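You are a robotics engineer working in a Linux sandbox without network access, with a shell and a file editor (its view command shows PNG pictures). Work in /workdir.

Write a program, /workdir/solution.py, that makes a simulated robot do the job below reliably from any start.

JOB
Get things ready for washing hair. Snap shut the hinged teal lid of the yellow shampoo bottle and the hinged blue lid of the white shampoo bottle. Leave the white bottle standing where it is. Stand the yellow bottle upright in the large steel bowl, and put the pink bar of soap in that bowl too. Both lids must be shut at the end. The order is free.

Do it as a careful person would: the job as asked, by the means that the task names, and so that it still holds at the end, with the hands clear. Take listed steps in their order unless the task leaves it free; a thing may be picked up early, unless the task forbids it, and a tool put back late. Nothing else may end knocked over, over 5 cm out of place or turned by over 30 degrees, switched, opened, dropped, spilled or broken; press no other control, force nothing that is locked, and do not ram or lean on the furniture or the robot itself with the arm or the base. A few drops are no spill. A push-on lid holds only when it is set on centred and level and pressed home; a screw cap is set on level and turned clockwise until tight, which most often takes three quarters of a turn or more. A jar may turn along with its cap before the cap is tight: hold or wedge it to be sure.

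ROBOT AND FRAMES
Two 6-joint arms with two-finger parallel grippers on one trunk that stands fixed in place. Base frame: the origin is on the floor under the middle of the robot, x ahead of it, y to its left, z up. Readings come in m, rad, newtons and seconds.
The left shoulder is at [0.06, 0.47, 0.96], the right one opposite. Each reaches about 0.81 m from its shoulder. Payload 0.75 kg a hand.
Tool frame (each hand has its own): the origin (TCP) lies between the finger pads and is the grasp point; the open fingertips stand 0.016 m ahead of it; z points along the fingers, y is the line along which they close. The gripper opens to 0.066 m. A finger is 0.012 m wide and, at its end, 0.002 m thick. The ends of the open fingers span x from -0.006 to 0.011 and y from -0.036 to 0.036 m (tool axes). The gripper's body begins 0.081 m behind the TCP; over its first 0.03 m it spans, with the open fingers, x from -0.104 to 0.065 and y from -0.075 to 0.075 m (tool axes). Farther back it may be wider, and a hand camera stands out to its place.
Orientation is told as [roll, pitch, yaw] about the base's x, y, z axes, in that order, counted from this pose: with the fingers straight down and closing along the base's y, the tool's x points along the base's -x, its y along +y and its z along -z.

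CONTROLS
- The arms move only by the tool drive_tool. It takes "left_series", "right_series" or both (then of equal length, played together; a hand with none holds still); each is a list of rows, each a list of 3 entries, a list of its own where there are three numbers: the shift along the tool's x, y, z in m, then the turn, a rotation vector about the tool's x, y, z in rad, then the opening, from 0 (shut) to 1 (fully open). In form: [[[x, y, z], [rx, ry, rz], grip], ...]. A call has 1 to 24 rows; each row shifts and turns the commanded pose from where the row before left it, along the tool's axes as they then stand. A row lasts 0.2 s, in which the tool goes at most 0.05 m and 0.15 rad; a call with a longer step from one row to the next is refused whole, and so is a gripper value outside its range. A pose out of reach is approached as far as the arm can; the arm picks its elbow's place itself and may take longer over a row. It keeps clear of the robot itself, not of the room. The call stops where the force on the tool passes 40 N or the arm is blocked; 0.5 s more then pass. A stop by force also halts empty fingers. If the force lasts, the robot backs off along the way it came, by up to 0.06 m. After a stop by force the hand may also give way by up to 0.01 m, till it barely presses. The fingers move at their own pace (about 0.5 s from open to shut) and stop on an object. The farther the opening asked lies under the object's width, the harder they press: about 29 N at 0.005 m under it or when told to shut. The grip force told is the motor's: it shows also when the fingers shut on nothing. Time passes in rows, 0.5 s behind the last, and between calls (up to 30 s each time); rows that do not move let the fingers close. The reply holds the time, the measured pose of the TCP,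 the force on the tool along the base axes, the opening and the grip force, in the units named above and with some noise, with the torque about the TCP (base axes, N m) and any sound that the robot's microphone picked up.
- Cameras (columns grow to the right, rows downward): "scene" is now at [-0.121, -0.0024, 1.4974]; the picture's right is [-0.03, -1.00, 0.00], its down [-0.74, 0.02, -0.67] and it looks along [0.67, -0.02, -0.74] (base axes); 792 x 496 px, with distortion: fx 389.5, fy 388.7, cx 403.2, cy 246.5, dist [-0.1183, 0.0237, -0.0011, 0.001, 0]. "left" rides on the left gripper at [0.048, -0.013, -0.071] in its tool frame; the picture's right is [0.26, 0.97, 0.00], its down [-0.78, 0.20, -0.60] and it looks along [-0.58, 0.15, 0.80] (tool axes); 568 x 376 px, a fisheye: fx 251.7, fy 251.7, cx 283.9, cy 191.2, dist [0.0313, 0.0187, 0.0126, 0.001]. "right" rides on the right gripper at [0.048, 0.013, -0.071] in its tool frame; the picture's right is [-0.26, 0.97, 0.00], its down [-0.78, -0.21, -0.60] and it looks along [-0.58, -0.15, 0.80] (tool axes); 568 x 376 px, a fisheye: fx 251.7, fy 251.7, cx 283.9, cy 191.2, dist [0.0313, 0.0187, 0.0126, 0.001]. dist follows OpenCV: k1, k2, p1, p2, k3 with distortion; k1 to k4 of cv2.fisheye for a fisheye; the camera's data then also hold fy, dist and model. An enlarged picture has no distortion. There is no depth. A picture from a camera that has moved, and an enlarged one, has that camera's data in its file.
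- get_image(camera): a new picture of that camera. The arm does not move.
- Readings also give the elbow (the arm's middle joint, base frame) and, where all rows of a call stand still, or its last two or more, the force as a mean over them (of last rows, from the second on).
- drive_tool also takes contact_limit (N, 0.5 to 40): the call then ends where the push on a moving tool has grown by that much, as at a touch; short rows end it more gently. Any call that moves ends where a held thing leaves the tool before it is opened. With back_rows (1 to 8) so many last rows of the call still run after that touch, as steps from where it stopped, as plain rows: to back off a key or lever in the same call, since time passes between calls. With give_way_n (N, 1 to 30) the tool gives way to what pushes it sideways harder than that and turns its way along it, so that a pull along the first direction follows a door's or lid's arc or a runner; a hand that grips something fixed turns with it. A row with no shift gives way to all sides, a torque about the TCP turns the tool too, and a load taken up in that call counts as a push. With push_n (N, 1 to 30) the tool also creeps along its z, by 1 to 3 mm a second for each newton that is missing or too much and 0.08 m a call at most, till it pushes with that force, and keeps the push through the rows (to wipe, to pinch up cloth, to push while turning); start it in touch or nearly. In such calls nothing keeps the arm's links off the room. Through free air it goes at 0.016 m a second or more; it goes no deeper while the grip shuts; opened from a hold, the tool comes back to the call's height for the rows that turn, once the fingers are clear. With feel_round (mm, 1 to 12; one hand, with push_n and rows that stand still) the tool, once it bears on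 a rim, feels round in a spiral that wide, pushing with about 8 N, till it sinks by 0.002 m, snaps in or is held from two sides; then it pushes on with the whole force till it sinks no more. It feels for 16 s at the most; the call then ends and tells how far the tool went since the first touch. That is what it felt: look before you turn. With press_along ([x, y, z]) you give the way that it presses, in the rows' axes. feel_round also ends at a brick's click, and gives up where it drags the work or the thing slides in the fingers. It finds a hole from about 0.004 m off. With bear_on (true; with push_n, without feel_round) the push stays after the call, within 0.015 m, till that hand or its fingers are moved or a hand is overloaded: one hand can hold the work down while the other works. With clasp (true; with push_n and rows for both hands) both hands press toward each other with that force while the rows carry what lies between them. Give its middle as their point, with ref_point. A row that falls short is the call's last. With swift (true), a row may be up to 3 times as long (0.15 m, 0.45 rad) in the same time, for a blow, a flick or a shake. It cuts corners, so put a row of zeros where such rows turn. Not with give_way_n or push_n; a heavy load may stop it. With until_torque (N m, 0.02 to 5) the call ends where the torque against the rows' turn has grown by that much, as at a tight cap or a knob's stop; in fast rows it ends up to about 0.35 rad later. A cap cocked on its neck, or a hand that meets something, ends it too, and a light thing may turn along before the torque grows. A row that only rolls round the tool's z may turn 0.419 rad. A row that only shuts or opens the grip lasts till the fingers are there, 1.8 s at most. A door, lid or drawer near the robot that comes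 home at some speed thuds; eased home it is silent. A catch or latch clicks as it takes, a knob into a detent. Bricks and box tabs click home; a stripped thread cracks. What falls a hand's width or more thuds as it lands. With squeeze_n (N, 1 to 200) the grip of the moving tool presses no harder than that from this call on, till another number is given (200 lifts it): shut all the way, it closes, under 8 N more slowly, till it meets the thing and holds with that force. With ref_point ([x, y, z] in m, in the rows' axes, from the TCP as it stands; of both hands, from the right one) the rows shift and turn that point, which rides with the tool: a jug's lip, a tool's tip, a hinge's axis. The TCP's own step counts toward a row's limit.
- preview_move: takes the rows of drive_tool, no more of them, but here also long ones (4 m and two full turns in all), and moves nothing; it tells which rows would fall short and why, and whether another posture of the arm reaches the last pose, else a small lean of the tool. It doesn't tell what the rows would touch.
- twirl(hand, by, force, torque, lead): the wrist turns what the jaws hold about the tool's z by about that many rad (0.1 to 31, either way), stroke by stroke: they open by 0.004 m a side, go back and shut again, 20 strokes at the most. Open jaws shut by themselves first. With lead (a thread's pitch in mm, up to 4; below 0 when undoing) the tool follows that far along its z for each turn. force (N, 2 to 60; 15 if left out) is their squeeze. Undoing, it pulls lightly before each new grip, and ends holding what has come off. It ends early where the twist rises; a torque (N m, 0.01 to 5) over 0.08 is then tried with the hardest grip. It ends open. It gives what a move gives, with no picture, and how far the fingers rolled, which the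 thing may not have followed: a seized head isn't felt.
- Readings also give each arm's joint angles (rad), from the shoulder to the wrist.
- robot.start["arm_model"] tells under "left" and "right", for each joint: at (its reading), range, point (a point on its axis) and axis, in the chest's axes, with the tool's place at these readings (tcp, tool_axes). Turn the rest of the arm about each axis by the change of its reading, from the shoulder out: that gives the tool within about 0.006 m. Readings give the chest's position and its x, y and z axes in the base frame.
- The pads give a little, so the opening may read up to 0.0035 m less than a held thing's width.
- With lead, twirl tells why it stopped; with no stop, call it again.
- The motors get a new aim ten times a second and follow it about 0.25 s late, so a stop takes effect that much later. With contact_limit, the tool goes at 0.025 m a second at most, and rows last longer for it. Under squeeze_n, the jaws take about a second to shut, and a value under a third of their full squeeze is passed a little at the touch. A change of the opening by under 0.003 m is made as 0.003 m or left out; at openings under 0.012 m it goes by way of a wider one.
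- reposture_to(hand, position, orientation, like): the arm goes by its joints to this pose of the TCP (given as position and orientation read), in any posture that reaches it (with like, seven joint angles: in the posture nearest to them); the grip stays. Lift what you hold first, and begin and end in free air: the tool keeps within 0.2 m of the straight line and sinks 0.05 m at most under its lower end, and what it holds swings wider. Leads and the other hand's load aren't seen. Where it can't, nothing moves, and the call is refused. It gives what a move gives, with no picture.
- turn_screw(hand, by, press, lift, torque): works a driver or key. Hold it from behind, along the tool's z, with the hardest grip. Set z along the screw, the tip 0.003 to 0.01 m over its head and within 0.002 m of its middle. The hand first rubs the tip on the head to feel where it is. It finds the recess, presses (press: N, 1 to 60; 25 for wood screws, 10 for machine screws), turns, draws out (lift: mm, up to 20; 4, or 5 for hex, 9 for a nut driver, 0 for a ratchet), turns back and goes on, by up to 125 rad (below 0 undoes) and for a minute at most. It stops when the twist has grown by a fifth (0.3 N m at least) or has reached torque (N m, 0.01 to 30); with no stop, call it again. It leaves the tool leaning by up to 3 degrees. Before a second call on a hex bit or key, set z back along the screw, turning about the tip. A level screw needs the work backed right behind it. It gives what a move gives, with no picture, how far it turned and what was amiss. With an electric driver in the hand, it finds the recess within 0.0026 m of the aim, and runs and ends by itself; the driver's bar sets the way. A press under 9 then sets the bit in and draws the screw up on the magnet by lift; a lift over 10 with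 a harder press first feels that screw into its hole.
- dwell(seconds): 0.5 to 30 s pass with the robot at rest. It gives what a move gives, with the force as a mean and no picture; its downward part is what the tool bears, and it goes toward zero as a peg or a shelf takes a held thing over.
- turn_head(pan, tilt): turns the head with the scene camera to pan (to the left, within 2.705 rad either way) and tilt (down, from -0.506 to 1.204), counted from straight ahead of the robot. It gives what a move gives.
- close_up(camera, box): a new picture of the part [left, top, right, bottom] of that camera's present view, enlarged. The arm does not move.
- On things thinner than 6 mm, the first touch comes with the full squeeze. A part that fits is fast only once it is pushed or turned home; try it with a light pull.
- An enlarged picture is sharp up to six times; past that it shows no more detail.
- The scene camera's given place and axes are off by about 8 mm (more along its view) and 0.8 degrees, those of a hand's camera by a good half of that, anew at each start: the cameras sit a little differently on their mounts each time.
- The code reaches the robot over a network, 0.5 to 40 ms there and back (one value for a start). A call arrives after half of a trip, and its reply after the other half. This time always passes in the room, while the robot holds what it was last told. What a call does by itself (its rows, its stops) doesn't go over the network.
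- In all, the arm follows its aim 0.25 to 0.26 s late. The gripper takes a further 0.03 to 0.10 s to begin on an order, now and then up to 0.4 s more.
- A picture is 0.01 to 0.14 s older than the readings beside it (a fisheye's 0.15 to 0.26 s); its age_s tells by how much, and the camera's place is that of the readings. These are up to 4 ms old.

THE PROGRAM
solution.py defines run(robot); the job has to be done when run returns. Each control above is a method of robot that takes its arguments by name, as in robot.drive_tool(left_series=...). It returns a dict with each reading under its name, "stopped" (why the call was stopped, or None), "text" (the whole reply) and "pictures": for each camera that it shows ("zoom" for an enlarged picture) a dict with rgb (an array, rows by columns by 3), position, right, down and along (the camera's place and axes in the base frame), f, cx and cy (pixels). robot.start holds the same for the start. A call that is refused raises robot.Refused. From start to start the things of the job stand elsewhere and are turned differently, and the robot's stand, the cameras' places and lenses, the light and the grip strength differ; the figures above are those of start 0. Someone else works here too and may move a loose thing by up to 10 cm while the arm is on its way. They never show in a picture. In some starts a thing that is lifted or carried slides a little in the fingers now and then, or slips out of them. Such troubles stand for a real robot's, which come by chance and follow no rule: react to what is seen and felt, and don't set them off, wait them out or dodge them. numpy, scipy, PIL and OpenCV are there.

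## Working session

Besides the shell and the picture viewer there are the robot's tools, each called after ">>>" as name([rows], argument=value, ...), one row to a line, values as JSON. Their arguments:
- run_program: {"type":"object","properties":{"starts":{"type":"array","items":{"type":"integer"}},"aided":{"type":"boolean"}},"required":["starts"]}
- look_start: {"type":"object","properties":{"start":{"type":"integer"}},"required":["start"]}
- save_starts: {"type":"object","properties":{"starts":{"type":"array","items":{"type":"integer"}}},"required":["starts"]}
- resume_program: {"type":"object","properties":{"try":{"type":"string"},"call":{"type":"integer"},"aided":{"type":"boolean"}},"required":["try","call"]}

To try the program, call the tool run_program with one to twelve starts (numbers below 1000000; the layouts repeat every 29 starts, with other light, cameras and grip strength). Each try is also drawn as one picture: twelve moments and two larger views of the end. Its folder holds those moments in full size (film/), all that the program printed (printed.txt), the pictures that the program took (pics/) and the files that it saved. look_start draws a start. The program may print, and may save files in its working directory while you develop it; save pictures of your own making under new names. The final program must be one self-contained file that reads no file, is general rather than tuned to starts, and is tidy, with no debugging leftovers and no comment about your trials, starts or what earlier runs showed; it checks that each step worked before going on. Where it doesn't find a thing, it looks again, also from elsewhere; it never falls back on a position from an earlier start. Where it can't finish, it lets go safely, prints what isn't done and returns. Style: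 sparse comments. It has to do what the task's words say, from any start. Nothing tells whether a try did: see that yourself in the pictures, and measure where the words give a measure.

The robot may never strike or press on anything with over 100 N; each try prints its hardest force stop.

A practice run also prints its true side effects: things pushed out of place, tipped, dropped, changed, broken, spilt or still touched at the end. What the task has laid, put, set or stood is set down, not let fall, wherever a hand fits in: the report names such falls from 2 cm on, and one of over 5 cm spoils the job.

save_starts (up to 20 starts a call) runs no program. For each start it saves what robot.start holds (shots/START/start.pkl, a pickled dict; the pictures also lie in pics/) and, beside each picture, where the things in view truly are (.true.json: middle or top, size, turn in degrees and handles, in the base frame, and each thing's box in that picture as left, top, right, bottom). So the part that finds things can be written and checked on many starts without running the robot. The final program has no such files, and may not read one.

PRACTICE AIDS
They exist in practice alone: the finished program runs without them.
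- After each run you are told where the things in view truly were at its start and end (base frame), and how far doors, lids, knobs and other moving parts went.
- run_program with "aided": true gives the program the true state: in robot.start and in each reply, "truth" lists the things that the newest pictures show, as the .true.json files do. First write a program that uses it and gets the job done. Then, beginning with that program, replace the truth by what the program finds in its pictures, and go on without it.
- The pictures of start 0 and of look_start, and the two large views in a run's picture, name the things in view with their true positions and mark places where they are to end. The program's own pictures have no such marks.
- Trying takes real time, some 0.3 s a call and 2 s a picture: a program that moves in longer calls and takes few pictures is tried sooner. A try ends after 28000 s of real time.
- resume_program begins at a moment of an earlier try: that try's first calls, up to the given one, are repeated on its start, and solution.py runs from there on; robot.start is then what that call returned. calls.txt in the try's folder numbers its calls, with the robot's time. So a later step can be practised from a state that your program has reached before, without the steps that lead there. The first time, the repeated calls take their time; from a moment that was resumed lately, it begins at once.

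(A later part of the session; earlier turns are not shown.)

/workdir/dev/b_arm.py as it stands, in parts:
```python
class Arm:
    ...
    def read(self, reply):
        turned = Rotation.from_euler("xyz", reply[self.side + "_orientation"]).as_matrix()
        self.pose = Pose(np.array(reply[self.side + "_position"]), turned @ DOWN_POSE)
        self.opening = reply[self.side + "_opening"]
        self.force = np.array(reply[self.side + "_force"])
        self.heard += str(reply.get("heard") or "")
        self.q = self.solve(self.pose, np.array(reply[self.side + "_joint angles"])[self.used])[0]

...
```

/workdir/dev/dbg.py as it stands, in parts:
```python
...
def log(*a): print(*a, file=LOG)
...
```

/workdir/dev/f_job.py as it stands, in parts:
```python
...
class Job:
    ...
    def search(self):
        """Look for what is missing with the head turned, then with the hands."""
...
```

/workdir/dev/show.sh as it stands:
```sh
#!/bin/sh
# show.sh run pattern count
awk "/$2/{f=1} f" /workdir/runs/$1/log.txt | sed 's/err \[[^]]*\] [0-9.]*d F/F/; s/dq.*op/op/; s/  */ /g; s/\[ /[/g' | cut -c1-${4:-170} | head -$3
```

>>> run_program(starts=[164,158,165,166,167,168,169,170,171,172,173,174], aided=true)

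```text
start 164: the program ran to its end; ended at 331 s after 294 calls; force stops 0; side effects: shampoo tipped; big bowl was pushed out of place; picture: runs/034_start164/film.png
truly, at the start (base frame, m): shampoo bottle flip lid middle [0.552, -0.19, 1.066], turned to 100.0 degrees (shut 0.0, open 150.0); junior shampoo bottle flip lid middle [0.501, 0.271, 1.064], turned to 110.0 degrees (shut 0.0, open 150.0); junior shampoo bottle middle [0.529, 0.285, 0.947], turned 116.0 degrees; steel mixing bowl middle [0.536, 0.058, 0.912], turned -177.0 degrees; bar of soap middle [0.433, 0.309, 0.865], turned 114.0 degrees
truly, at the end (base frame, m): shampoo bottle flip lid middle [0.58, -0.19, 1.05], turned to -0.0 degrees (shut 0.0, open 150.0); junior shampoo bottle flip lid middle [0.467, 0.144, 0.984], turned to -0.0 degrees (shut 0.0, open 150.0); junior shampoo bottle middle [0.486, 0.226, 0.925], turned 167.0 degrees; steel mixing bowl middle [0.49, 0.245, 0.912], turned -140.0 degrees; bar of soap middle [0.502, 0.217, 0.869], turned -157.0 degrees
truly, parts that move: shampoo bottle flip lid turns from 0 (shut) to 150 (open) degrees: 100 at the start, -0 to 100 on the way, -0 at the end; junior shampoo bottle flip lid turns from 0 (shut) to 150 (open) degrees: 110 at the start, -0 to 110 on the way, -0 at the end; right table drawer slides from 0 (shut) to 320 (open) mm: 0 at the start, 0 to 0 on the way, 0 at the end; left bulb wall of the blue bottle slides from 0 (shut) to 4 (open) mm: -0 at the start, -0 to -0 on the way, -0 at the end; left table drawer slides from 0 (shut) to 320 (open) mm: 0 at the start, 0 to 0 on the way, 0 at the end; right bulb wall of the blue bottle slides from 0 (shut) to 4 (open) mm: -0 at the start,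 -0 to -0 on the way, -0 at the end
Trouble: there is no safe way to stand the yellow bottle in the bowl
Trouble: there is no safe way to stand the yellow bottle in the bowl
Trouble: there is no safe way to stand the yellow bottle in the bowl
Trouble: there is no safe way to stand the yellow bottle in the bowl
Trouble: there is no safe way to stand the yellow bottle in the bowl
Trouble: the left hand does not see the yellow bottle
Trouble: the left hand does not see the yellow bottle
Not done: stand the yellow bottle in the bowl

start 158: the program ran to its end; ended at 209 s after 164 calls; force stops 0; side effects: none; picture: runs/034_start158/film.png
truly, at the start (base frame, m): shampoo bottle flip lid middle [0.552, -0.29, 1.066], turned to 100.0 degrees (shut 0.0, open 150.0); junior shampoo bottle flip lid middle [0.546, 0.279, 1.064], turned to 110.0 degrees (shut 0.0, open 150.0); junior shampoo bottle middle [0.577, 0.287, 0.947], turned 104.0 degrees; steel mixing bowl middle [0.511, -0.101, 0.912], turned -86.0 degrees; bar of soap middle [0.463, 0.213, 0.865], turned -130.0 degrees; shampoo bottle middle [0.58, -0.29, 0.947], turned 90.0 degrees
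truly, at the end (base frame, m): shampoo bottle flip lid middle [0.581, -0.29, 1.05], turned to -0.0 degrees (shut 0.0, open 150.0); junior shampoo bottle flip lid middle [0.501, -0.079, 1.054], turned to -0.0 degrees (shut 0.0, open 150.0); junior shampoo bottle middle [0.5, -0.079, 0.951], turned 52.0 degrees; steel mixing bowl middle [0.511, -0.101, 0.912], turned -86.0 degrees; bar of soap middle [0.535, -0.117, 0.869], turned -123.0 degrees
truly, parts that move: shampoo bottle flip lid turns from 0 (shut) to 150 (open) degrees: 100 at the start, -0 to 100 on the way, -0 at the end; junior shampoo bottle flip lid turns from 0 (shut) to 150 (open) degrees: 110 at the start, -0 to 110 on the way, -0 at the end; right table drawer slides from 0 (shut) to 320 (open) mm: 0 at the start, 0 to 0 on the way, 0 at the end; left bulb wall of the blue bottle slides from 0 (shut) to 4 (open) mm: -0 at the start, -0 to -0 on the way, -0 at the end; right bulb wall of the blue bottle slides from 0 (shut) to 4 (open) mm: -0 at the start, -0 to -0 on the way, -0 at the end; left table drawer slides from 0 (shut) to 320 (open) mm: 0 at the start, 0 to 0 on the way, 0 at the end; left bulb wall of the serum bottle slides from 0 (shut) to 4 (open) mm: -0 at the start, -0 to -0 on the way, -0 at the end; right bulb wall of the serum bottle slides from 0 (shut) to 4 (open) mm: -0 at the start, -0 to -0 on the way, -0 at the end
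Trouble: the yellow bottle's lid did not click
Done.

start 165: the program ran to its end; ended at 169 s after 133 calls; force stops 0; side effects: none; picture: runs/034_start165/film.png
truly, at the start (base frame, m): shampoo bottle flip lid middle [0.402, -0.34, 1.066], turned to 100.0 degrees (shut 0.0, open 150.0); junior shampoo bottle flip lid middle [0.433, 0.262, 1.064], turned to 110.0 degrees (shut 0.0, open 150.0); junior shampoo bottle middle [0.402, 0.265, 0.947], turned -95.0 degrees; steel mixing bowl middle [0.357, -0.122, 0.912], turned -86.0 degrees; bar of soap middle [0.334, 0.144, 0.865], turned -100.0 degrees; shampoo bottle middle [0.43, -0.34, 0.947], turned 90.0 degrees; left bulb wall of the serum bottle middle [0.591, 0.613, 0.948], slid to -0.0 (shut 0.0, open 0.004); right bulb wall of the serum bottle middle [0.589, 0.617, 0.948], slid to -0.0 (shut 0.0, open 0.004); dropper middle [0.59, 0.615, 0.898], turned -70.0 degrees; bottle cap middle [0.625, 0.34, 0.94], turned -72.0 degrees; bottle cap middle [0.645, 0.515, 0.925], turned -65.0 degrees; hair oil bottle middle [0.59, 0.615, 0.889], turned -70.0 degrees; teaspoon measure middle [0.608, -0.535, 0.852], turned -8.0 degrees; right table drawer middle [0.458, -0.45, 0.751], slid to 0.0 (shut 0.0, open 0.32); half-teaspoon measure middle [0.605, -0.586, 0.852], turned -2.0 degrees; vanilla extract bottle middle [0.625, 0.34, 0.897], turned -72.0 degrees
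truly, at the end (base frame, m): shampoo bottle flip lid middle [0.43, -0.34, 1.05], turned to -0.0 degrees (shut 0.0, open 150.0); junior shampoo bottle flip lid middle [0.346, -0.145, 1.054], turned to -0.0 degrees (shut 0.0, open 150.0); junior shampoo bottle middle [0.346, -0.145, 0.951], turned -68.0 degrees; steel mixing bowl middle [0.357, -0.122, 0.912], turned -85.0 degrees; bar of soap middle [0.388, -0.113, 0.87], turned -70.0 degrees; shampoo bottle middle [0.43, -0.34, 0.947], turned 90.0 degrees; right bulb wall of the serum bottle middle [0.589, 0.617, 0.948], slid to -0.0 (shut 0.0, open 0.004); left bulb wall of the serum bottle middle [0.591, 0.613, 0.948], slid to -0.0 (shut 0.0, open 0.004)
truly, parts that move: shampoo bottle flip lid turns from 0 (shut) to 150 (open) degrees: 100 at the start, -0 to 100 on the way, -0 at the end; junior shampoo bottle flip lid turns from 0 (shut) to 150 (open) degrees: 110 at the start, 0 to 110 on the way, -0 at the end; left bulb wall of the serum bottle slides from 0 (shut) to 4 (open) mm: -0 at the start, -0 to -0 on the way, -0 at the end; right bulb wall of the serum bottle slides from 0 (shut) to 4 (open) mm: -0 at the start, -0 to -0 on the way, -0 at the end; right table drawer slides from 0 (shut) to 320 (open) mm: 0 at the start, 0 to 0 on the way, 0 at the end; right bulb wall of the blue bottle slides from 0 (shut) to 4 (open) mm: -0 at the start, -0 to -0 on the way, -0 at the end; left bulb wall of the blue bottle slides from 0 (shut) to 4 (open) mm: -0 at the start, -0 to -0 on the way, -0 at the end; left table drawer slides from 0 (shut) to 320 (open) mm: 0 at the start, 0 to 0 on the way, 0 at the end
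Done.

start 166: the program ran to its end; ended at 199 s after 156 calls; force stops 0; side effects: none; picture: runs/034_start166/film.png
truly, at the start (base frame, m): shampoo bottle flip lid middle [0.552, -0.29, 1.066], turned to 100.0 degrees (shut 0.0, open 150.0); junior shampoo bottle flip lid middle [0.601, 0.249, 1.064], turned to 110.0 degrees (shut 0.0, open 150.0); junior shampoo bottle middle [0.613, 0.22, 0.947], turned 23.0 degrees; steel mixing bowl middle [0.57, -0.05, 0.912], turned -90.0 degrees; bar of soap middle [0.449, 0.125, 0.865], turned 3.0 degrees; shampoo bottle middle [0.58, -0.29, 0.947], turned 90.0 degrees
truly, at the end (base frame, m): shampoo bottle flip lid middle [0.58, -0.29, 1.05], turned to -0.0 degrees (shut 0.0, open 150.0); junior shampoo bottle flip lid middle [0.557, -0.027, 1.054], turned to -0.0 degrees (shut 0.0, open 150.0); junior shampoo bottle middle [0.557, -0.026, 0.951], turned 29.0 degrees; steel mixing bowl middle [0.571, -0.05, 0.912], turned -90.0 degrees; bar of soap middle [0.59, -0.067, 0.869], turned -138.0 degrees
truly, parts that move: shampoo bottle flip lid turns from 0 (shut) to 150 (open) degrees: 100 at the start, -0 to 100 on the way, -0 at the end; junior shampoo bottle flip lid turns from 0 (shut) to 150 (open) degrees: 110 at the start, -0 to 110 on the way, -0 at the end; right table drawer slides from 0 (shut) to 320 (open) mm: 0 at the start, 0 to 0 on the way, 0 at the end; left bulb wall of the blue bottle slides from 0 (shut) to 4 (open) mm: -0 at the start, -0 to -0 on the way, -0 at the end; right bulb wall of the blue bottle slides from 0 (shut) to 4 (open) mm: -0 at the start, -0 to -0 on the way, -0 at the end; left table drawer slides from 0 (shut) to 320 (open) mm: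 0 at the start, 0 to 0 on the way, 0 at the end; left bulb wall of the serum bottle slides from 0 (shut) to 4 (open) mm: -0 at the start, -0 to -0 on the way, -0 at the end
Trouble: the white bottle's lid does not follow the finger
Done.

start 167: the program ran to its end; ended at 200 s after 153 calls; force stops 4, the hardest at 40 N; side effects: none; picture: runs/034_start167/film.png
truly, at the start (base frame, m): shampoo bottle flip lid middle [0.602, -0.34, 1.066], turned to 100.0 degrees (shut 0.0, open 150.0); junior shampoo bottle flip lid middle [0.546, 0.238, 1.064], turned to 110.0 degrees (shut 0.0, open 150.0); junior shampoo bottle middle [0.568, 0.26, 0.947], turned 135.0 degrees; steel mixing bowl middle [0.561, -0.099, 0.912], turned -14.0 degrees; bar of soap middle [0.49, 0.145, 0.865], turned -112.0 degrees; shampoo bottle middle [0.63, -0.34, 0.947], turned 90.0 degrees
truly, at the end (base frame, m): shampoo bottle flip lid middle [0.631, -0.34, 1.05], turned to -0.0 degrees (shut 0.0, open 150.0); junior shampoo bottle flip lid middle [0.55, -0.076, 1.054], turned to -0.0 degrees (shut 0.0, open 150.0); junior shampoo bottle middle [0.55, -0.076, 0.951], turned 15.0 degrees; steel mixing bowl middle [0.561, -0.099, 0.912], turned -14.0 degrees; bar of soap middle [0.58, -0.122, 0.869], turned -141.0 degrees
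truly, parts that move: shampoo bottle flip lid turns from 0 (shut) to 150 (open) degrees: 100 at the start, -0 to 100 on the way, -0 at the end; junior shampoo bottle flip lid turns from 0 (shut) to 150 (open) degrees: 110 at the start, -0 to 110 on the way, -0 at the end; right table drawer slides from 0 (shut) to 320 (open) mm: 0 at the start, 0 to 0 on the way, 0 at the end; right bulb wall of the blue bottle slides from 0 (shut) to 4 (open) mm: -0 at the start, -0 to -0 on the way, -0 at the end; left bulb wall of the blue bottle slides from 0 (shut) to 4 (open) mm: -0 at the start, -0 to -0 on the way, -0 at the end; left table drawer slides from 0 (shut) to 320 (open) mm: 0 at the start, 0 to 0 on the way, 0 at the end; left bulb wall of the serum bottle slides from 0 (shut) to 4 (open) mm: -0 at the start, -0 to -0 on the way, -0 at the end; right bulb wall of the serum bottle slides from 0 (shut) to 4 (open) mm: -0 at the start, -0 to -0 on the way, -0 at the end
Done.

start 168: the program ran to its end; ended at 168 s after 133 calls; force stops 0; side effects: none; picture: runs/034_start168/film.png
truly, at the start (base frame, m): shampoo bottle flip lid middle [0.502, -0.24, 1.066], turned to 100.0 degrees (shut 0.0, open 150.0); junior shampoo bottle flip lid middle [0.535, 0.215, 1.064], turned to 110.0 degrees (shut 0.0, open 150.0); junior shampoo bottle middle [0.505, 0.225, 0.947], turned -108.0 degrees; steel mixing bowl middle [0.472, -0.011, 0.912], turned 160.0 degrees; bar of soap middle [0.385, 0.291, 0.865], turned -125.0 degrees; shampoo bottle middle [0.53, -0.24, 0.947], turned 90.0 degrees
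truly, at the end (base frame, m): shampoo bottle flip lid middle [0.53, -0.24, 1.05], turned to -0.0 degrees (shut 0.0, open 150.0); junior shampoo bottle flip lid middle [0.499, 0.0, 1.054], turned to -0.0 degrees (shut 0.0, open 150.0); junior shampoo bottle middle [0.499, 0.0, 0.951], turned -59.0 degrees; steel mixing bowl middle [0.472, -0.011, 0.912], turned 160.0 degrees; bar of soap middle [0.447, -0.025, 0.869], turned -61.0 degrees
truly, parts that move: shampoo bottle flip lid turns from 0 (shut) to 150 (open) degrees: 100 at the start, -0 to 100 on the way, -0 at the end; junior shampoo bottle flip lid turns from 0 (shut) to 150 (open) degrees: 110 at the start, -0 to 110 on the way, -0 at the end; right table drawer slides from 0 (shut) to 320 (open) mm: 0 at the start, 0 to 0 on the way, 0 at the end; left bulb wall of the blue bottle slides from 0 (shut) to 4 (open) mm: -0 at the start, -0 to -0 on the way, -0 at the end; left table drawer slides from 0 (shut) to 320 (open) mm: 0 at the start, 0 to 0 on the way, 0 at the end; right bulb wall of the blue bottle slides from 0 (shut) to 4 (open) mm: -0 at the start, -0 to -0 on the way, -0 at the end
Done.

start 169: the program ran to its end; ended at 167 s after 124 calls; force stops 0; side effects: none; picture: runs/034_start169/film.png
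truly, at the start (base frame, m): shampoo bottle flip lid middle [0.502, -0.24, 1.066], turned to 100.0 degrees (shut 0.0, open 150.0); junior shampoo bottle flip lid middle [0.425, 0.347, 1.064], turned to 110.0 degrees (shut 0.0, open 150.0); junior shampoo bottle middle [0.422, 0.316, 0.947], turned -6.0 degrees; steel mixing bowl middle [0.504, -0.022, 0.912], turned 87.0 degrees; bar of soap middle [0.447, 0.203, 0.865], turned -84.0 degrees; shampoo bottle middle [0.53, -0.24, 0.947], turned 90.0 degrees
truly, at the end (base frame, m): shampoo bottle flip lid middle [0.53, -0.24, 1.05], turned to -0.0 degrees (shut 0.0, open 150.0); junior shampoo bottle flip lid middle [0.517, -0.005, 1.054], turned to -0.0 degrees (shut 0.0, open 150.0); junior shampoo bottle middle [0.517, -0.004, 0.951], turned -51.0 degrees; steel mixing bowl middle [0.504, -0.022, 0.912], turned 87.0 degrees; bar of soap middle [0.48, -0.039, 0.869], turned 126.0 degrees
truly, parts that move: shampoo bottle flip lid turns from 0 (shut) to 150 (open) degrees: 100 at the start, -0 to 100 on the way, -0 at the end; junior shampoo bottle flip lid turns from 0 (shut) to 150 (open) degrees: 110 at the start, -0 to 110 on the way, -0 at the end; right table drawer slides from 0 (shut) to 320 (open) mm: 0 at the start, 0 to 0 on the way, 0 at the end; right bulb wall of the blue bottle slides from 0 (shut) to 4 (open) mm: -0 at the start, -0 to -0 on the way, -0 at the end; left bulb wall of the blue bottle slides from 0 (shut) to 4 (open) mm: -0 at the start, -0 to -0 on the way, -0 at the end; left table drawer slides from 0 (shut) to 320 (open) mm: 0 at the start, 0 to 0 on the way, 0 at the end
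Done.

start 170: the program ran to its end; ended at 193 s after 153 calls; force stops 0; side effects: none; picture: runs/034_start170/film.png
truly, at the start (base frame, m): shampoo bottle flip lid middle [0.552, -0.29, 1.066], turned to 100.0 degrees (shut 0.0, open 150.0); junior shampoo bottle flip lid middle [0.661, 0.319, 1.064], turned to 110.0 degrees (shut 0.0, open 150.0); junior shampoo bottle middle [0.646, 0.291, 0.947], turned -29.0 degrees; steel mixing bowl middle [0.54, -0.048, 0.912], turned 168.0 degrees; bar of soap middle [0.503, 0.225, 0.865], turned 91.0 degrees; shampoo bottle middle [0.58, -0.29, 0.947], turned 90.0 degrees
truly, at the end (base frame, m): shampoo bottle flip lid middle [0.582, -0.291, 1.05], turned to -0.0 degrees (shut 0.0, open 150.0); junior shampoo bottle flip lid middle [0.519, -0.037, 1.054], turned to -0.0 degrees (shut 0.0, open 150.0); junior shampoo bottle middle [0.519, -0.038, 0.951], turned -116.0 degrees; steel mixing bowl middle [0.54, -0.048, 0.912], turned 168.0 degrees; bar of soap middle [0.566, -0.056, 0.869], turned 69.0 degrees
truly, parts that move: shampoo bottle flip lid turns from 0 (shut) to 150 (open) degrees: 100 at the start, -0 to 100 on the way, -0 at the end; junior shampoo bottle flip lid turns from 0 (shut) to 150 (open) degrees: 110 at the start, -0 to 110 on the way, -0 at the end; right table drawer slides from 0 (shut) to 320 (open) mm: 0 at the start, 0 to 0 on the way, 0 at the end; left bulb wall of the blue bottle slides from 0 (shut) to 4 (open) mm: -0 at the start, -0 to -0 on the way, -0 at the end; right bulb wall of the blue bottle slides from 0 (shut) to 4 (open) mm: -0 at the start, -0 to -0 on the way, -0 at the end; left bulb wall of the serum bottle slides from 0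 (shut) to 4 (open) mm: -0 at the start, -0 to -0 on the way, -0 at the end; left table drawer slides from 0 (shut) to 320 (open) mm: 0 at the start, 0 to 0 on the way, 0 at the end
Trouble: the left arm did not get there: it fell short
Done.

start 171: the program ran to its end; ended at 182 s after 136 calls; force stops 0; side effects: none; picture: runs/034_start171/film.png
truly, at the start (base frame, m): shampoo bottle flip lid middle [0.502, -0.24, 1.066], turned to 100.0 degrees (shut 0.0, open 150.0); junior shampoo bottle flip lid middle [0.462, 0.314, 1.064], turned to 110.0 degrees (shut 0.0, open 150.0); junior shampoo bottle middle [0.489, 0.331, 0.947], turned 122.0 degrees; steel mixing bowl middle [0.476, 0.009, 0.912], turned -179.0 degrees; bar of soap middle [0.466, 0.228, 0.865], turned 155.0 degrees; shampoo bottle middle [0.53, -0.24, 0.947], turned 90.0 degrees
truly, at the end (base frame, m): shampoo bottle flip lid middle [0.531, -0.24, 1.05], turned to -0.0 degrees (shut 0.0, open 150.0); junior shampoo bottle flip lid middle [0.505, 0.021, 1.054], turned to -0.0 degrees (shut 0.0, open 150.0); junior shampoo bottle middle [0.505, 0.021, 0.951], turned 128.0 degrees; steel mixing bowl middle [0.476, 0.009, 0.912], turned -179.0 degrees; bar of soap middle [0.454, 0.006, 0.869], turned 119.0 degrees
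truly, parts that move: shampoo bottle flip lid turns from 0 (shut) to 150 (open) degrees: 100 at the start, 0 to 100 on the way, -0 at the end; junior shampoo bottle flip lid turns from 0 (shut) to 150 (open) degrees: 110 at the start, -0 to 110 on the way, -0 at the end; right table drawer slides from 0 (shut) to 320 (open) mm: 0 at the start, 0 to 0 on the way, 0 at the end; left bulb wall of the blue bottle slides from 0 (shut) to 4 (open) mm: -0 at the start, -0 to -0 on the way, -0 at the end; left table drawer slides from 0 (shut) to 320 (open) mm: 0 at the start, 0 to 0 on the way, 0 at the end; left bulb wall of the serum bottle slides from 0 (shut) to 4 (open) mm: -0 at the start, -0 to -0 on the way, -0 at the end; right bulb wall of the blue bottle slides from 0 (shut) to 4 (open) mm: -0 at the start, -0 to -0 on the way, -0 at the end
Trouble: the soap is not where it was
Done.

start 172: the program ran to its end; ended at 196 s after 149 calls; force stops 0; side effects: none; picture: runs/034_start172/film.png
truly, at the start (base frame, m): shampoo bottle flip lid middle [0.552, -0.29, 1.066], turned to 100.0 degrees (shut 0.0, open 150.0); junior shampoo bottle flip lid middle [0.598, 0.255, 1.064], turned to 110.0 degrees (shut 0.0, open 150.0); junior shampoo bottle middle [0.622, 0.276, 0.947], turned 132.0 degrees; steel mixing bowl middle [0.515, -0.057, 0.912], turned 88.0 degrees; bar of soap middle [0.489, 0.254, 0.865], turned -139.0 degrees; shampoo bottle middle [0.58, -0.29, 0.947], turned 90.0 degrees
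truly, at the end (base frame, m): shampoo bottle flip lid middle [0.58, -0.29, 1.05], turned to -0.0 degrees (shut 0.0, open 150.0); junior shampoo bottle flip lid middle [0.502, -0.04, 1.054], turned to -0.0 degrees (shut 0.0, open 150.0); junior shampoo bottle middle [0.502, -0.04, 0.951], turned 50.0 degrees; steel mixing bowl middle [0.517, -0.056, 0.912], turned 88.0 degrees; bar of soap middle [0.541, -0.073, 0.869], turned 56.0 degrees
truly, parts that move: shampoo bottle flip lid turns from 0 (shut) to 150 (open) degrees: 100 at the start, 0 to 100 on the way, -0 at the end; junior shampoo bottle flip lid turns from 0 (shut) to 150 (open) degrees: 110 at the start, -0 to 110 on the way, -0 at the end; right table drawer slides from 0 (shut) to 320 (open) mm: 0 at the start, 0 to 0 on the way, 0 at the end; left bulb wall of the blue bottle slides from 0 (shut) to 4 (open) mm: -0 at the start, -0 to -0 on the way, -0 at the end; right bulb wall of the blue bottle slides from 0 (shut) to 4 (open) mm: -0 at the start, -0 to -0 on the way, -0 at the end; left table drawer slides from 0 (shut) to 320 (open) mm: 0 at the start, 0 to 0 on the way, 0 at the end; left bulb wall of the serum bottle slides from 0 (shut) to 4 (open) mm: -0 at the start, -0 to -0 on the way, -0 at the end
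Done.

start 173: the program ran to its end; ended at 317 s after 263 calls; force stops 0; side effects: none; picture: runs/034_start173/film.png
truly, at the start (base frame, m): shampoo bottle flip lid middle [0.552, -0.29, 1.066], turned to 100.0 degrees (shut 0.0, open 150.0); junior shampoo bottle flip lid middle [0.581, 0.299, 1.064], turned to 110.0 degrees (shut 0.0, open 150.0); junior shampoo bottle middle [0.611, 0.288, 0.947], turned 70.0 degrees; steel mixing bowl middle [0.555, -0.069, 0.912], turned 177.0 degrees; bar of soap middle [0.565, 0.174, 0.865], turned -141.0 degrees; shampoo bottle middle [0.58, -0.29, 0.947], turned 90.0 degrees
truly, at the end (base frame, m): shampoo bottle flip lid middle [0.58, -0.29, 1.05], turned to -0.0 degrees (shut 0.0, open 150.0); junior shampoo bottle flip lid middle [0.549, -0.073, 1.054], turned to -0.0 degrees (shut 0.0, open 150.0); junior shampoo bottle middle [0.549, -0.073, 0.951], turned 83.0 degrees; steel mixing bowl middle [0.549, -0.072, 0.912], turned -174.0 degrees; bar of soap middle [0.582, 0.168, 0.865], turned -141.0 degrees
truly, parts that move: shampoo bottle flip lid turns from 0 (shut) to 150 (open) degrees: 100 at the start, -0 to 100 on the way, -0 at the end; junior shampoo bottle flip lid turns from 0 (shut) to 150 (open) degrees: 110 at the start, -0 to 110 on the way, -0 at the end; right table drawer slides from 0 (shut) to 320 (open) mm: 0 at the start, 0 to 0 on the way, 0 at the end; left bulb wall of the blue bottle slides from 0 (shut) to 4 (open) mm: -0 at the start, -0 to -0 on the way, -0 at the end; right bulb wall of the blue bottle slides from 0 (shut) to 4 (open) mm: -0 at the start, -0 to -0 on the way, -0 at the end; left table drawer slides from 0 (shut) to 320 (open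) mm: 0 at the start, 0 to 0 on the way, 0 at the end; left bulb wall of the serum bottle slides from 0 (shut) to 4 (open) mm: -0 at the start, -0 to -0 on the way, -0 at the end; right bulb wall of the serum bottle slides from 0 (shut) to 4 (open) mm: -0 at the start, -0 to -0 on the way, -0 at the end
Trouble: there is no safe way to lay the soap into the bowl
Trouble: there is no safe way to lay the soap into the bowl
Trouble: there is no safe way to lay the soap into the bowl
Trouble: there is no safe way to lay the soap into the bowl
Trouble: there is no safe way to lay the soap into the bowl
Trouble: there is no safe way to lay the soap into the bowl
Trouble: there is no safe way to lay the soap into the bowl
Trouble: there is no safe way to lay the soap into the bowl
Trouble: there is no safe way to lay the soap into the bowl
Trouble: there is no safe way to take the soap
Not done: put the soap in the bowl

start 174: the program ran to its end; ended at 167 s after 130 calls; force stops 0; side effects: none; picture: runs/034_start174/film.png
truly, at the start (base frame, m): shampoo bottle flip lid middle [0.552, -0.24, 1.066], turned to 100.0 degrees (shut 0.0, open 150.0); junior shampoo bottle flip lid middle [0.493, 0.345, 1.064], turned to 110.0 degrees (shut 0.0, open 150.0); junior shampoo bottle middle [0.516, 0.323, 0.947], turned 46.0 degrees; steel mixing bowl middle [0.521, -0.005, 0.912], turned 83.0 degrees; bar of soap middle [0.481, 0.228, 0.865], turned -165.0 degrees; shampoo bottle middle [0.58, -0.24, 0.947], turned 90.0 degrees
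truly, at the end (base frame, m): shampoo bottle flip lid middle [0.581, -0.24, 1.05], turned to -0.0 degrees (shut 0.0, open 150.0); junior shampoo bottle flip lid middle [0.502, -0.018, 1.054], turned to -0.0 degrees (shut 0.0, open 150.0); junior shampoo bottle middle [0.503, -0.017, 0.951], turned -46.0 degrees; steel mixing bowl middle [0.522, -0.005, 0.912], turned 83.0 degrees; bar of soap middle [0.546, 0.011, 0.869], turned 122.0 degrees
truly, parts that move: shampoo bottle flip lid turns from 0 (shut) to 150 (open) degrees: 100 at the start, -0 to 100 on the way, -0 at the end; junior shampoo bottle flip lid turns from 0 (shut) to 150 (open) degrees: 110 at the start, 0 to 110 on the way, -0 at the end; right table drawer slides from 0 (shut) to 320 (open) mm: 0 at the start, 0 to 0 on the way, 0 at the end; left bulb wall of the blue bottle slides from 0 (shut) to 4 (open) mm: -0 at the start, -0 to -0 on the way, -0 at the end; right bulb wall of the blue bottle slides from 0 (shut) to 4 (open) mm: -0 at the start, -0 to -0 on the way, -0 at the end; left table drawer slides from 0 (shut) to 320 (open) mm: 0 at the start, 0 to 0 on the way, 0 at the end; left bulb wall of the serum bottle slides from 0 (shut) to 4 (open) mm: -0 at the start, -0 to -0 on the way, -0 at the end
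Done.
```

```bash
cd /workdir/dev; ./show.sh 034_start164 '> lay_soap' 200 175 | grep -v -E 'fit.* white|> take_stock|nudge' | head -62
```

```text
> lay_soap
 #74 l t=98.6 to [0.511 0.078 1.031] F [-16. 14. -8.] q [0.68 -0.01 1.43 0.01] op 0.0532 s[0.507, 0.07, 1.019] y137 t1
 fit27 soap q=0.90 p [0.505 0.075 1.02 ] yaw 138 up [-1. -0.2] lid 0 moved [-0.1 0.1 -0. ] | err [-1.5 5.5 0.9] 1.4d lid 0 0.0s
 survey: missing [] score 0.60 shift [-0.003 0.006 0.004] bowl err [-7. 0.] 
 #78 l t=101.7 to [0.523 0.064 0.901] F [4. -4. 5.] q [0.94 0.01 1.09 -0.01] op 0.0532 s[0.523, 0.063, 0.888] y136 t1
 #79 l t=103.2 to [0.523 0.064 0.876] F [-15. 14. 2.] q [0.97 -0.01 1.04 0.01] op 0.0533 s[0.521, 0.059, 0.869] y136 t1
> release
 #80 grip 1.0 0.066 0.1 s[0.521, 0.059, 0.869] y136 t0
 #81 l t=105.9 to [0.523 0.064 0.901] F [-3. 1. -8.] q [0.92 -0.01 1.11 0. ] op 0.066 
 fit28 soap q=0.70 p [0.513 0.068 0.872] yaw 137 up [-5.6 5.4] lid 0 moved [-6.7 2.7 6.5] | err [-7.5 9.3 3.4] 1.1d lid 0 0.0s
 #83 l t=108.3 to [0.505 0.08 1.03 ] F [-2. 2. -9.] q [0.68 0. 1.45 -0. ] op 0.066 
 #85 l t=117.3 to [0.25 0.52 1.2 ] F [6. -0. 7.] q [1.51 0.02 2.06 -0.27] op 0.066 
 fit30 yellow bottle q=1.00 p [0.525 0.287 1.042] yaw 22 up [1.2 1.1] lid 4 moved [-2. -0.8 1. ] | err [-4.8 1.5 -2.9] -4.0d lid -0.0 0.1s
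 fit31 soap q=1.00 p [0.516 0.059 0.872] yaw 134 up [0.2 4.9] lid 0 moved [-1.2 -10. 0.1] | err [-5.2 -0.5 3.5] -1.9d lid 0 0.0s
 survey: missing [] score 0.64 shift [-0.003 0.006 0.008] bowl err [-3. 0.] 
> take_bottle
> plan_bottle
< plan_bottle 11.5s Pose(p=([0. , -0.002, -0.004]), R=([[-0.014, 1. , 0.02 ], [0.559, 0.024, -0.829], [-0.829, 0. , -0.559]]), lid=0.0)
 #91 l t=128.1 to [0.501 0.342 1.08 ] F [3. 1. 6.] q [1.69 1. 1.16 -1.55] op 0.066 
 fit32 yellow bottle q=0.87 p [0.539 0.285 1.056] yaw 27 up [3.9 2.2] lid 3 moved [13.6 -1.3 13.8] | err [8.9 0.2 10.8] 0.8d lid -0.0 0.1s
 fit33 yellow bottle q=0.88 p [0.538 0.286 1.056] yaw 27 up [3.7 2.5] lid 3 moved [-1.9 0. -0. ] | err [8.1 0.9 10.7] 1.1d lid -0.0 0.1s
 #94 l t=130.0 to [0.528 0.307 1.069] F [-14. 2. -4.] q [1.67 1.01 1. -1.46] op 0.066 
 fit34 yellow bottle q=0.87 p [0.536 0.288 1.054] yaw 29 up [4.8 1.6] lid 3 moved [-3.1 1.4 -1.8] | err [6. 3.1 8.6] 3.0d lid -0.0 0.0s
 #96 l t=131.4 to [0.538 0.287 1.05 ] F [3. 2. 6.] q [1.69 1.03 0.9 -1.46] op 0.066 
> grasp yellow bottle
 #97 grip 0.0 0.0416 30.9 y[0.528, 0.284, 0.947] y116 t1
 #98 l t=134.2 to [0.537 0.287 1.069] F [0. -0. -12.] q [1.65 0.99 0.93 -1.39] op 0.0415 y[0.528, 0.285, 0.961] y116 t1
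 fit35 yellow bottle q=0.92 p [0.532 0.293 1.068] yaw 30 up [0.7 5.3] lid 3 moved [-5.3 4.9 0.9] | err [2.6 9.2 9.2] 4.8d lid -0.0 0.1s
 #100 l t=136.9 to [0.537 0.287 1.194] F [-18. 1. -15.] q [1.24 0.8 1.2 -1.01] op 0.0415 y[0.532, 0.286, 1.094] y117 t1
> stand_bottle
 #101 l t=139.7 to [0.55 0.103 1.184] F [-22. 17. -20.] q [0.81 0.08 1.01 -0.16] op 0.0415 y[0.551, 0.103, 1.092] y134 t5
 fit36 yellow bottle q=0.81 p [0.546 0.104 1.189] yaw 50 up [1.7 -2.7] lid 3 moved [0.3 -0.9 -1.2] | err [-0.7 8.2 1.8] 6.3d lid -0.0 0.0s
 survey: missing [] score 0.57 shift [-0.003 0.006 0.005] bowl err [-6. -0.] y[0.55, 0.103, 1.092] y134 t5
 fit37 yellow bottle q=1.00 p [0.546 0.098 1.186] yaw 46 up [-0.5 -3.7] lid 3 moved [-0.2 -5.4 0.4] | err [0.1 2.8 -1.3] 1.5d lid -0.0 0.0s
 #107 l t=143.0 to [0.57 0.092 1.091] F [22. -16. 3.] q [1.16 0.15 0.64 -0.19] op 0.0415 y[0.565, 0.088, 0.996] y134 t3
 #108 l t=144.5 to [0.57 0.092 1.058] F [4. -2. 4.] q [1.27 0.17 0.53 -0.21] op 0.0415 y[0.564, 0.088, 0.967] y134 t3
 #109 l t=146.6 to [0.552 0.075 1.051] F [18. -12. -2.] q [1.29 0.08 0.51 -0.11] op 0.0406 s[0.514, 0.045, 0.869] y127 t0 y[0.548, 0.07, 0.959] y134 t5
> undo_turn
 fit38 yellow bottle q=0.92 p [0.545 0.076 1.055] yaw 51 up [0.5 -1.1] lid 3 moved [0.6 -0.2 0.6] | err [4.2 11.3 1.3] 7.3d lid -0.0 0.0s
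 #111 l t=148.1 to [0.551 0.075 1.05 ] F [20. -17. 0.] q [1.3 0.13 0.51 -0.1 ] op 0.0389 s[0.513, 0.043, 0.869] y126 t0 y[0.547, 0.071, 0.958] y135 t6
> let_go
> release
 #116 grip 1.0 0.0659 0.1 y[0.552, 0.075, 0.952] y134 t2 ylid 0.0
 fit39 yellow bottle q=0.98 p [0.553 0.084 1.049] yaw 47 up [1.6 2.8] lid 3 moved [10.2 12.7 2.7] | err [4.3 11.9 0.8] 2.8d lid 0.0 0.0s
 #118 l t=153.7 to [0.555 0.079 1.043] F [11. -8. -3.] q [1.34 0.16 0.47 -0.13] op 0.0659 y[0.553, 0.076, 0.952] y134 t1
 #119 l t=156.2 to [0.507 0.118 1.096] F [16. -12. -1.] q [1.51 0.18 0.53 -0.15] op 0.0658 y[0.534, 0.115, 0.988] y137 t9 ylid 0.1 b[0.536, 0.059, 0.912] y-177 t0
 #120 l t=160.2 to [0.25 0.52 1.2 ] F [9. 1. 10.] q [1.51 0.03 2.06 -0.28] op 0.0659 s[0.516, 0.027, 0.871] y148 t16 y[0.549, 0.125, 0.942] y177 t38 ylid -0.0 b[0.534, 0.055, 
 fit41 yellow bottle q=0.33 p [0.504 0.17 1.045] yaw 117 up [0.1 0.5] lid 0 moved [9. -0.7 -0.5] | err [-41.4 -19.9 14.5] 30.3d lid -0.0 0.3s
 fit42 yellow bottle q=0.46 p [0.746 0.237 0.875] yaw -111 up [44.1 36.5] lid 106 moved [8.2 1.6 3.4] | err [200.4 47.2 -155.6] -17.2d lid -0.0 0.1s
 fit43 yellow bottle q=0.97 p [0.543 0.185 1.016] yaw -95 up [-0.7 36.5] lid 5 moved [-7.9 -0.5 5.9] | err [-2.7 -4.8 -15.1] -1.8d lid -0.0 0.2s
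 fit44 soap q=0.97 p [0.505 0.02 0.871] yaw 156 up [-8.5 4.8] lid 0 moved [-8.1 -34.4 -1.3] | err [-10.8 -6.6 0.2] 8.3d lid 0 0.0s
 survey: missing [] score 0.61 shift [-0.003 0.006 0.006] bowl err [-4. -0.] 
> right_bottle
> plan_righting
< plan_righting 0.2s (<<run_path>.Arm object at 0x7fed60becd70>, (-0.5235987755982988), (-0.7853981633974483), 0)
 #128 l t=166.3 to [0.542 0.223 1.076] F [-24. 8. -10.] q [0.77 0.49 1.62 1.96] op 0.0659 
 fit45 yellow bottle q=0.99 p [0.547 0.183 1.028] yaw -92 up [-0.9 38.3] lid 5 moved [4.3 -2.4 12.5] | err [1.6 -7.2 -2.5] 1.0d lid -0.0 0.0s
 #130 l t=167.9 to [0.547 0.198 1.05 ] F [7. -1. 8.] q [0.82 0.48 1.53 1.97] op 0.0659 
 fit46 yellow bottle q=1.00 p [0.547 0.185 1.028] yaw -93 up [-1. 38.1] lid 4 moved [0.3 2.5 -1. ] | err [1.9 -4.7 -3.5] 0.6d lid -0.0 0.0s
 #132 l t=169.3 to [0.547 0.185 1.023] F [1. 1. 5.] q [0.89 0.48 1.45 1.94] op 0.0659 
> grasp yellow bottle
 #133 grip 0.0 0.0396 31.0 
```

```bash
cd /workdir/dev; ./show.sh 034_start173 '> take_soap' 200 260 | grep -v -E 'fit.* (white|yellow)|> take_stock|nudge' | head -24
```

```text
> take_soap
> plan_soap
< plan_soap 1.0s (Pose(p=([0.022, 0. , 0.007]), R=([[-0.924, 0. , 0.383], [0. , 1. , 0. ], [-0.383, 0. , -0.924]]), lid=0.0), 0)
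 #69 l t=86.1 to [0.552 0.168 0.952] F [-22. 16. -3.] q [0.74 -0.39 1.52 1.37] op 0.0658 
 fit25 soap q=1.00 p [0.563 0.174 0.871] yaw 36 up [4.2 -1.8] lid 0 moved [6.3 1.3 -4.4] | err [-1.5 -0.2 6.1] -3.2d lid 0 0.0s
 fit26 soap q=0.99 p [0.564 0.174 0.871] yaw 36 up [4.8 -2.6] lid 0 moved [0.3 0.4 0.2] | err [-1.2 0.1 6.3] -3.2d lid 0 0.0s
 #72 l t=88.0 to [0.572 0.18 0.906] F [-4. 2. 5.] q [0.83 -0.38 1.38 1.32] op 0.0658 
 #73 l t=89.1 to [0.572 0.18 0.906] F [25. -18. 1.] q [0.84 -0.39 1.36 1.32] op 0.0658 
 fit27 soap q=1.00 p [0.565 0.174 0.87 ] yaw 36 up [6.6 -3.8] lid 0 moved [1.3 -0.4 -0.8] | err [0.1 -0.2 5.4] -3.3d lid 0 0.0s
 #75 l t=90.7 to [0.583 0.187 0.877] F [-25. 17. -2.] q [0.85 -0.38 1.31 1.32] op 0.0658 
 #76 l t=91.8 to [0.583 0.186 0.877] F [-24. 18. -1.] q [0.82 -0.39 1.32 1.33] op 0.0658 
 #77 l t=92.9 to [0.583 0.187 0.877] F [6. -4. 4.] q [0.85 -0.37 1.3 1.31] op 0.0658 
> grasp soap
 #78 grip 0.0 0.0522 31.9 s[0.566, 0.172, 0.865] y-142 t2
 #79 l t=96.4 to [0.558 0.168 0.943] F [-1. 1. -10.] q [0.78 -0.38 1.46 1.3 ] op 0.0524 s[0.542, 0.157, 0.933] y-142 t1
 fit28 soap q=0.95 p [0.542 0.158 0.934] yaw 33 up [5.7 -7.7] lid 0 moved [1. -1.1 -4.2] | err [-0. 1.2 0.9] -5.2d lid 0 0.0s
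 #81 l t=99.2 to [0.529 0.191 1.02 ] F [15. -11. -1.] q [0.84 -0.38 1.57 1.26] op 0.0524 s[0.514, 0.178, 1.015] y-143 t2
> deliver_soap
> plan_meeting
< plan_meeting 0.3s (inf, None)
> lay_soap
< lay_soap TROUBLE there is no safe way to lay the soap into the bowl
< deliver_soap TROUBLE there is no safe way to lay the soap into the bowl
< take_soap TROUBLE there is no safe way to lay the soap into the bowl
```

```bash
cd /workdir/dev; cat > an_open.py <<'EOF'
import sys, glob, re, numpy as np
rows = []
for f in sorted(sum([glob.glob('/workdir/runs/' + p + '/log.txt') for p in sys.argv[1:]], [])):
    L = open(f).read().split('\n')
    for i, l in enumerate(L):
        if not l.startswith('< plan_bottle'): continue
        R = np.array(re.findall(r'-?\d+\.\d*', l.split('R=')[1])[:9], float).reshape(3, 3)
        ops = []; after = []; state = 0; tl = []
        for l in L[i + 1:]:
            if l.startswith('> take_stock'): break
            if l.startswith('> grasp'): state = 1
            if l.startswith('> release'): state = 2
            m = re.search(r'grip 0.0 ([\d.]+) ([\d.]+)', l)
            if m: F = m.group(2)
            m = m or re.search(r' op ([\d.]+)', l)
            if m and state == 1: ops.append(float(m.group(1)) * 1e3)
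            m = re.search(r'y\[[^]]*\] y-?\d+ t(\d+)', l)
            if m: (after if state == 2 else tl).append(int(m.group(1)))
        if state == 2 and len(ops) > 5:
            phi = np.degrees(np.arctan2(R[0, 2] / np.hypot(*R[:2, 2]), abs(R[0, 1])))
            rows.append((round(abs(phi)), f.split('/')[-2].replace('_start', '_'), f'phi {phi:.0f} side {np.sign(R[0, 1]):.0f} tilt {np.degrees(np.arccos(-R[2, 2])):.0f} F {F} op {ops[0]:.1f} {ops[4]:.1f} {ops[-1]:.1f} t', tl[-1:], after))
for r in sorted(rows): print(*r[1:])
EOF
python an_open.py '029*' '032*' '033*' '034*' | cut -c1-100
```

```text
032_157 phi 0 side -1 tilt 63 F 32.8 op 39.7 39.7 39.7 t [3] [0]
029_126 phi 1 side 1 tilt 63 F 32.8 op 43.5 42.0 41.4 t [5] [2, 1, 4, 7, 0]
032_152 phi -1 side -1 tilt 56 F 32.9 op 43.0 40.2 40.2 t [1] [0]
034_164 phi 1 side 1 tilt 56 F 30.9 op 41.6 41.5 38.9 t [6] [2, 1, 9]
034_174 phi 1 side -1 tilt 63 F 33.2 op 39.5 39.5 38.9 t [2] [0]
032_151 phi 2 side -1 tilt 63 F 32.8 op 40.6 40.5 40.5 t [2] [0]
033_162 phi -2 side 1 tilt 56 F 32.8 op 41.0 41.0 41.0 t [3] [0]
029_140 phi 3 side -1 tilt 63 F 30.6 op 39.5 39.5 39.5 t [2] [0]
032_155 phi 3 side 1 tilt 63 F 21.5 op 43.7 42.9 42.5 t [2] [0]
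032_156 phi -3 side 1 tilt 63 F 33.1 op 40.3 38.7 38.2 t [8] [0]
034_169 phi 3 side -1 tilt 63 F 25.9 op 40.6 39.7 39.7 t [2] [0, 0]
034_165 phi -4 side -1 tilt 63 F 32.7 op 40.7 40.5 40.3 t [5] [0]
029_133 phi -5 side 1 tilt 56 F 33.0 op 41.2 41.3 41.2 t [1] [0]
034_168 phi -6 side -1 tilt 56 F 33.0 op 40.0 40.0 40.0 t [4] [1, 0, 0]
029_139 phi -7 side -1 tilt 56 F 33.2 op 41.9 41.9 41.9 t [1] [0]
032_154 phi -7 side 1 tilt 63 F 24.9 op 42.0 41.8 41.8 t [2] [0, 0]
032_159 phi 8 side -1 tilt 63 F 26.0 op 41.0 40.8 40.8 t [2] [0]
032_160 phi 8 side 1 tilt 63 F 31.4 op 40.6 40.6 40.4 t [1] [0]
029_142 phi 10 side 1 tilt 56 F 22.4 op 42.6 41.9 41.9 t [2] [0]
033_161 phi 10 side 1 tilt 63 F 32.5 op 40.0 39.7 39.7 t [1] [0]
033_157 phi -11 side -1 tilt 63 F 33.2 op 42.4 42.4 41.3 t [2] [0]
034_171 phi 11 side 1 tilt 56 F 32.7 op 42.3 40.0 40.0 t [3] [0]
033_164 phi 13 side 1 tilt 56 F 30.5 op 41.9 38.7 38.6 t [5] [0, 1, 0]
029_124 phi 17 side -1 tilt 56 F 25.0 op 43.2 40.5 40.1 t [3] [0]
032_153 phi 18 side -1 tilt 56 F 32.6 op 42.1 40.1 39.4 t [2] [0]
034_173 phi 48 side 1 tilt 70 F 32.9 op 39.3 39.3 39.3 t [1] [0, 0]
029_120 phi 49 side -1 tilt 63 F 33.0 op 39.3 39.3 39.3 t [3] [0]
032_149 phi 56 side -1 tilt 63 F 32.8 op 38.4 36.2 36.2 t [4] [0]
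029_126 phi 68 side -1 tilt 56 F 32.8 op 38.4 38.4 38.4 t [4] [3, 0]
029_141 phi -69 side -1 tilt 63 F 31.7 op 37.5 37.5 37.5 t [1] [1, 0]
034_170 phi -69 side -1 tilt 63 F 25.7 op 38.6 38.6 38.6 t [1] [0]
033_158 phi 72 side 1 tilt 63 F 32.5 op 38.9 38.9 38.9 t [2] [1, 0, 0]
034_166 phi 75 side -1 tilt 63 F 33.5 op 39.6 39.6 39.6 t [4] [2, 0]
029_144 phi 77 side 1 tilt 63 F 33.2 op 39.2 39.2 38.9 t [0] [0]
032_150 phi -77 side -1 tilt 63 F 26.3 op 37.0 37.0 37.0 t [2] [2, 0, 0]
034_167 phi 80 side 1 tilt 70 F 26.7 op 35.5 35.5 35.5 t [3] [0]
032_158 phi -85 side -1 tilt 63 F 32.2 op 38.4 38.4 38.4 t [1] [1, 0]
033_163 phi 86 side -1 tilt 63 F 32.9 op 39.1 39.1 39.1 t [3] [0, 0]
034_158 phi 87 side 1 tilt 63 F 31.8 op 39.1 39.1 38.9 t [2] [0, 0]
029_143 phi 88 side 1 tilt 63 F 32.9 op 38.5 38.5 38.5 t [1] [0, 0]
034_172 phi 88 side 1 tilt 63 F 25.1 op 37.8 37.6 37.6 t [0] [0]
```

```bash
cd /workdir/dev; ./show.sh 034_start164 '> right_bottle' 200 200 | grep -v -E 'fit.* white|> take_stock|survey' | sed -n '11,22p;38,52p' | cut -c1-190
```

```text
 #134 l t=174.4 to [0.511 0.077 1.077] F [0. -0. -12.] q [0.83 0.67 1.31 2.08] op 0.0398 s[0.527, 0.008, 0.877] y172 t42 y[0.518, 0.059, 0.971] y175 t6
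 fit47 yellow bottle q=0.73 p [0.512 0.068 1.077] yaw -104 up [2.1 -21.4] lid 5 moved [-0.3 -5.1 2.3] | err [3.2 4.1 8.1] -8.5d lid -0.0 0.0s
 fit48 yellow bottle q=0.69 p [0.513 0.052 1.079] yaw -81 up [9.9 -6.4] lid 5 moved [1. -16. 2.] | err [4.2 -11.9 10.1] 14.5d lid -0.0 0.0s
 #138 l t=176.0 to [0.515 0.074 1.066] F [24. -12. 4.] q [1.1 0.8 1.06 1.8 ] op 0.0398 y[0.534, 0.054, 0.975] y173 t16
 fit49 yellow bottle q=0.65 p [0.514 0.067 1.077] yaw -73 up [-1.7 -26.3] lid 5 moved [-0.2 11.9 -4.9] | err [5.5 1.2 7.1] 23.1d lid -0.0 0.1s
 fit50 yellow bottle q=0.27 p [0.502 0.044 1.067] yaw -85 up [-3.6 -14.2] lid 5 moved [-12.2 -22.9 -9.7] | err [-6.7 -21.6 -2.7] 11.5d lid -0.0 0.0s
 #142 l t=178.2 to [0.515 0.072 1.065] F [2. -2. 4.] q [1.43 1.56 0.95 1.19] op 0.0398 s[0.526, 0.008, 0.877] y171 t45 y[0.52, 0.053, 0.969] y174 t10
 #143 l t=181.2 to [0.515 0.073 1.178] F [-0. -0. -13.] q [1.15 1.33 1. 1.62] op 0.0396 s[0.526, 0.008, 0.877] y171 t44 y[0.524, 0.053, 1.077] y176 t9
 fit52 soap q=0.65 p [0.527 0.005 0.871] yaw 167 up [-7. 13.8] lid 0 moved [21.2 -15.5 -0.6] | err [0.7 -3.4 -6.4] -3.8d lid 0 0.0s
 fit53 soap q=0.56 p [0.535 0.004 0.866] yaw -11 up [-3.5 2.7] lid 0 moved [29.8 -16.3 -5.4] | err [9.3 -4.1 -11.2] -2.2d lid 0 0.1s
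> stand_bottle
< stand_bottle TROUBLE there is no safe way to stand the yellow bottle in the bowl
< stand_bottle TROUBLE there is no safe way to stand the yellow bottle in the bowl
 fit67 soap q=0.63 p [0.528 0.005 0.87 ] yaw 168 up [-7.1 14. ] lid 0 moved [21.6 -16.2 -0.7] | err [2.5 -3.3 -6.5] -3.4d lid 0 0.0s
 fit68 soap q=0.63 p [0.537 0.004 0.866] yaw 169 up [-2.2 11.4] lid 0 moved [29.7 -16.5 -5.7] | err [10.6 -3.7 -11.5] -2.3d lid 0 0.1s
> put_back
 #168 l t=187.9 to [0.437 0.119 1.202] F [-20. 12. -20.] q [0.85 0.65 1.51 2.23] op 0.0396 y[0.44, 0.15, 1.121] y172 t31
 #169 l t=191.7 to [0.52 0.072 1.072] F [-26. 14. -13.] q [0.76 0.68 1.32 2.08] op 0.0396 s[0.516, 0.065, 0.869] y122 t11 y[0.523, 0.092, 0.985] y171 t27 b[0.53, 0.053, 0.912] y175 t0
 #170 nudge [520.3 66. 1071.8] [-9. 5. -2.] y[0.524, 0.091, 0.984] y171 t27
 #171 nudge [521.6 65.4 1067.9] [13. -8. 7.] y[0.526, 0.091, 0.98] y171 t27 b[0.529, 0.054, 0.913] y175 t1
 #172 nudge [521.9 65.4 1062.8] [14. -8. 6.] s[0.516, 0.066, 0.871] y122 t13 y[0.526, 0.091, 0.975] y171 t27 b[0.529, 0.057, 0.915] y176 t4
 #173 nudge [522.3 65.3 1057.6] [15. -9. 6.] s[0.516, 0.067, 0.872] y122 t15 y[0.526, 0.091, 0.969] y171 t27 b[0.528, 0.061, 0.917] y176 t7
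 #174 nudge [522.4 65.2 1054.3] [15. -9. 6.] s[0.515, 0.068, 0.874] y122 t17 y[0.526, 0.091, 0.966] y171 t27 b[0.527, 0.063, 0.919] y176 t10
 #175 nudge [522.4 64.3 1047.6] [25. -13. 10.] s[0.515, 0.07, 0.876] y123 t22 y[0.525, 0.09, 0.959] y171 t27 b[0.527, 0.07, 0.922] y176 t15
 #176 nudge [522.5 63.9 1046.1] [23. -14. 8.] s[0.515, 0.071, 0.878] y124 t24 y[0.525, 0.09, 0.958] y171 t27 b[0.527, 0.073, 0.923] y176 t17
 #177 nudge [522.7 63.7 1044.8] [23. -13. 10.] s[0.515, 0.072, 0.879] y125 t25 y[0.525, 0.09, 0.957] y171 t28 b[0.527, 0.075, 0.925] y177 t19
 #178 nudge [521.6 63.9 1042.8] [21. -12. 9.] s[0.514, 0.074, 0.883] y130 t30 y[0.525, 0.091, 0.955] y170 t28 b[0.527, 0.081, 0.927] y177 t23
```

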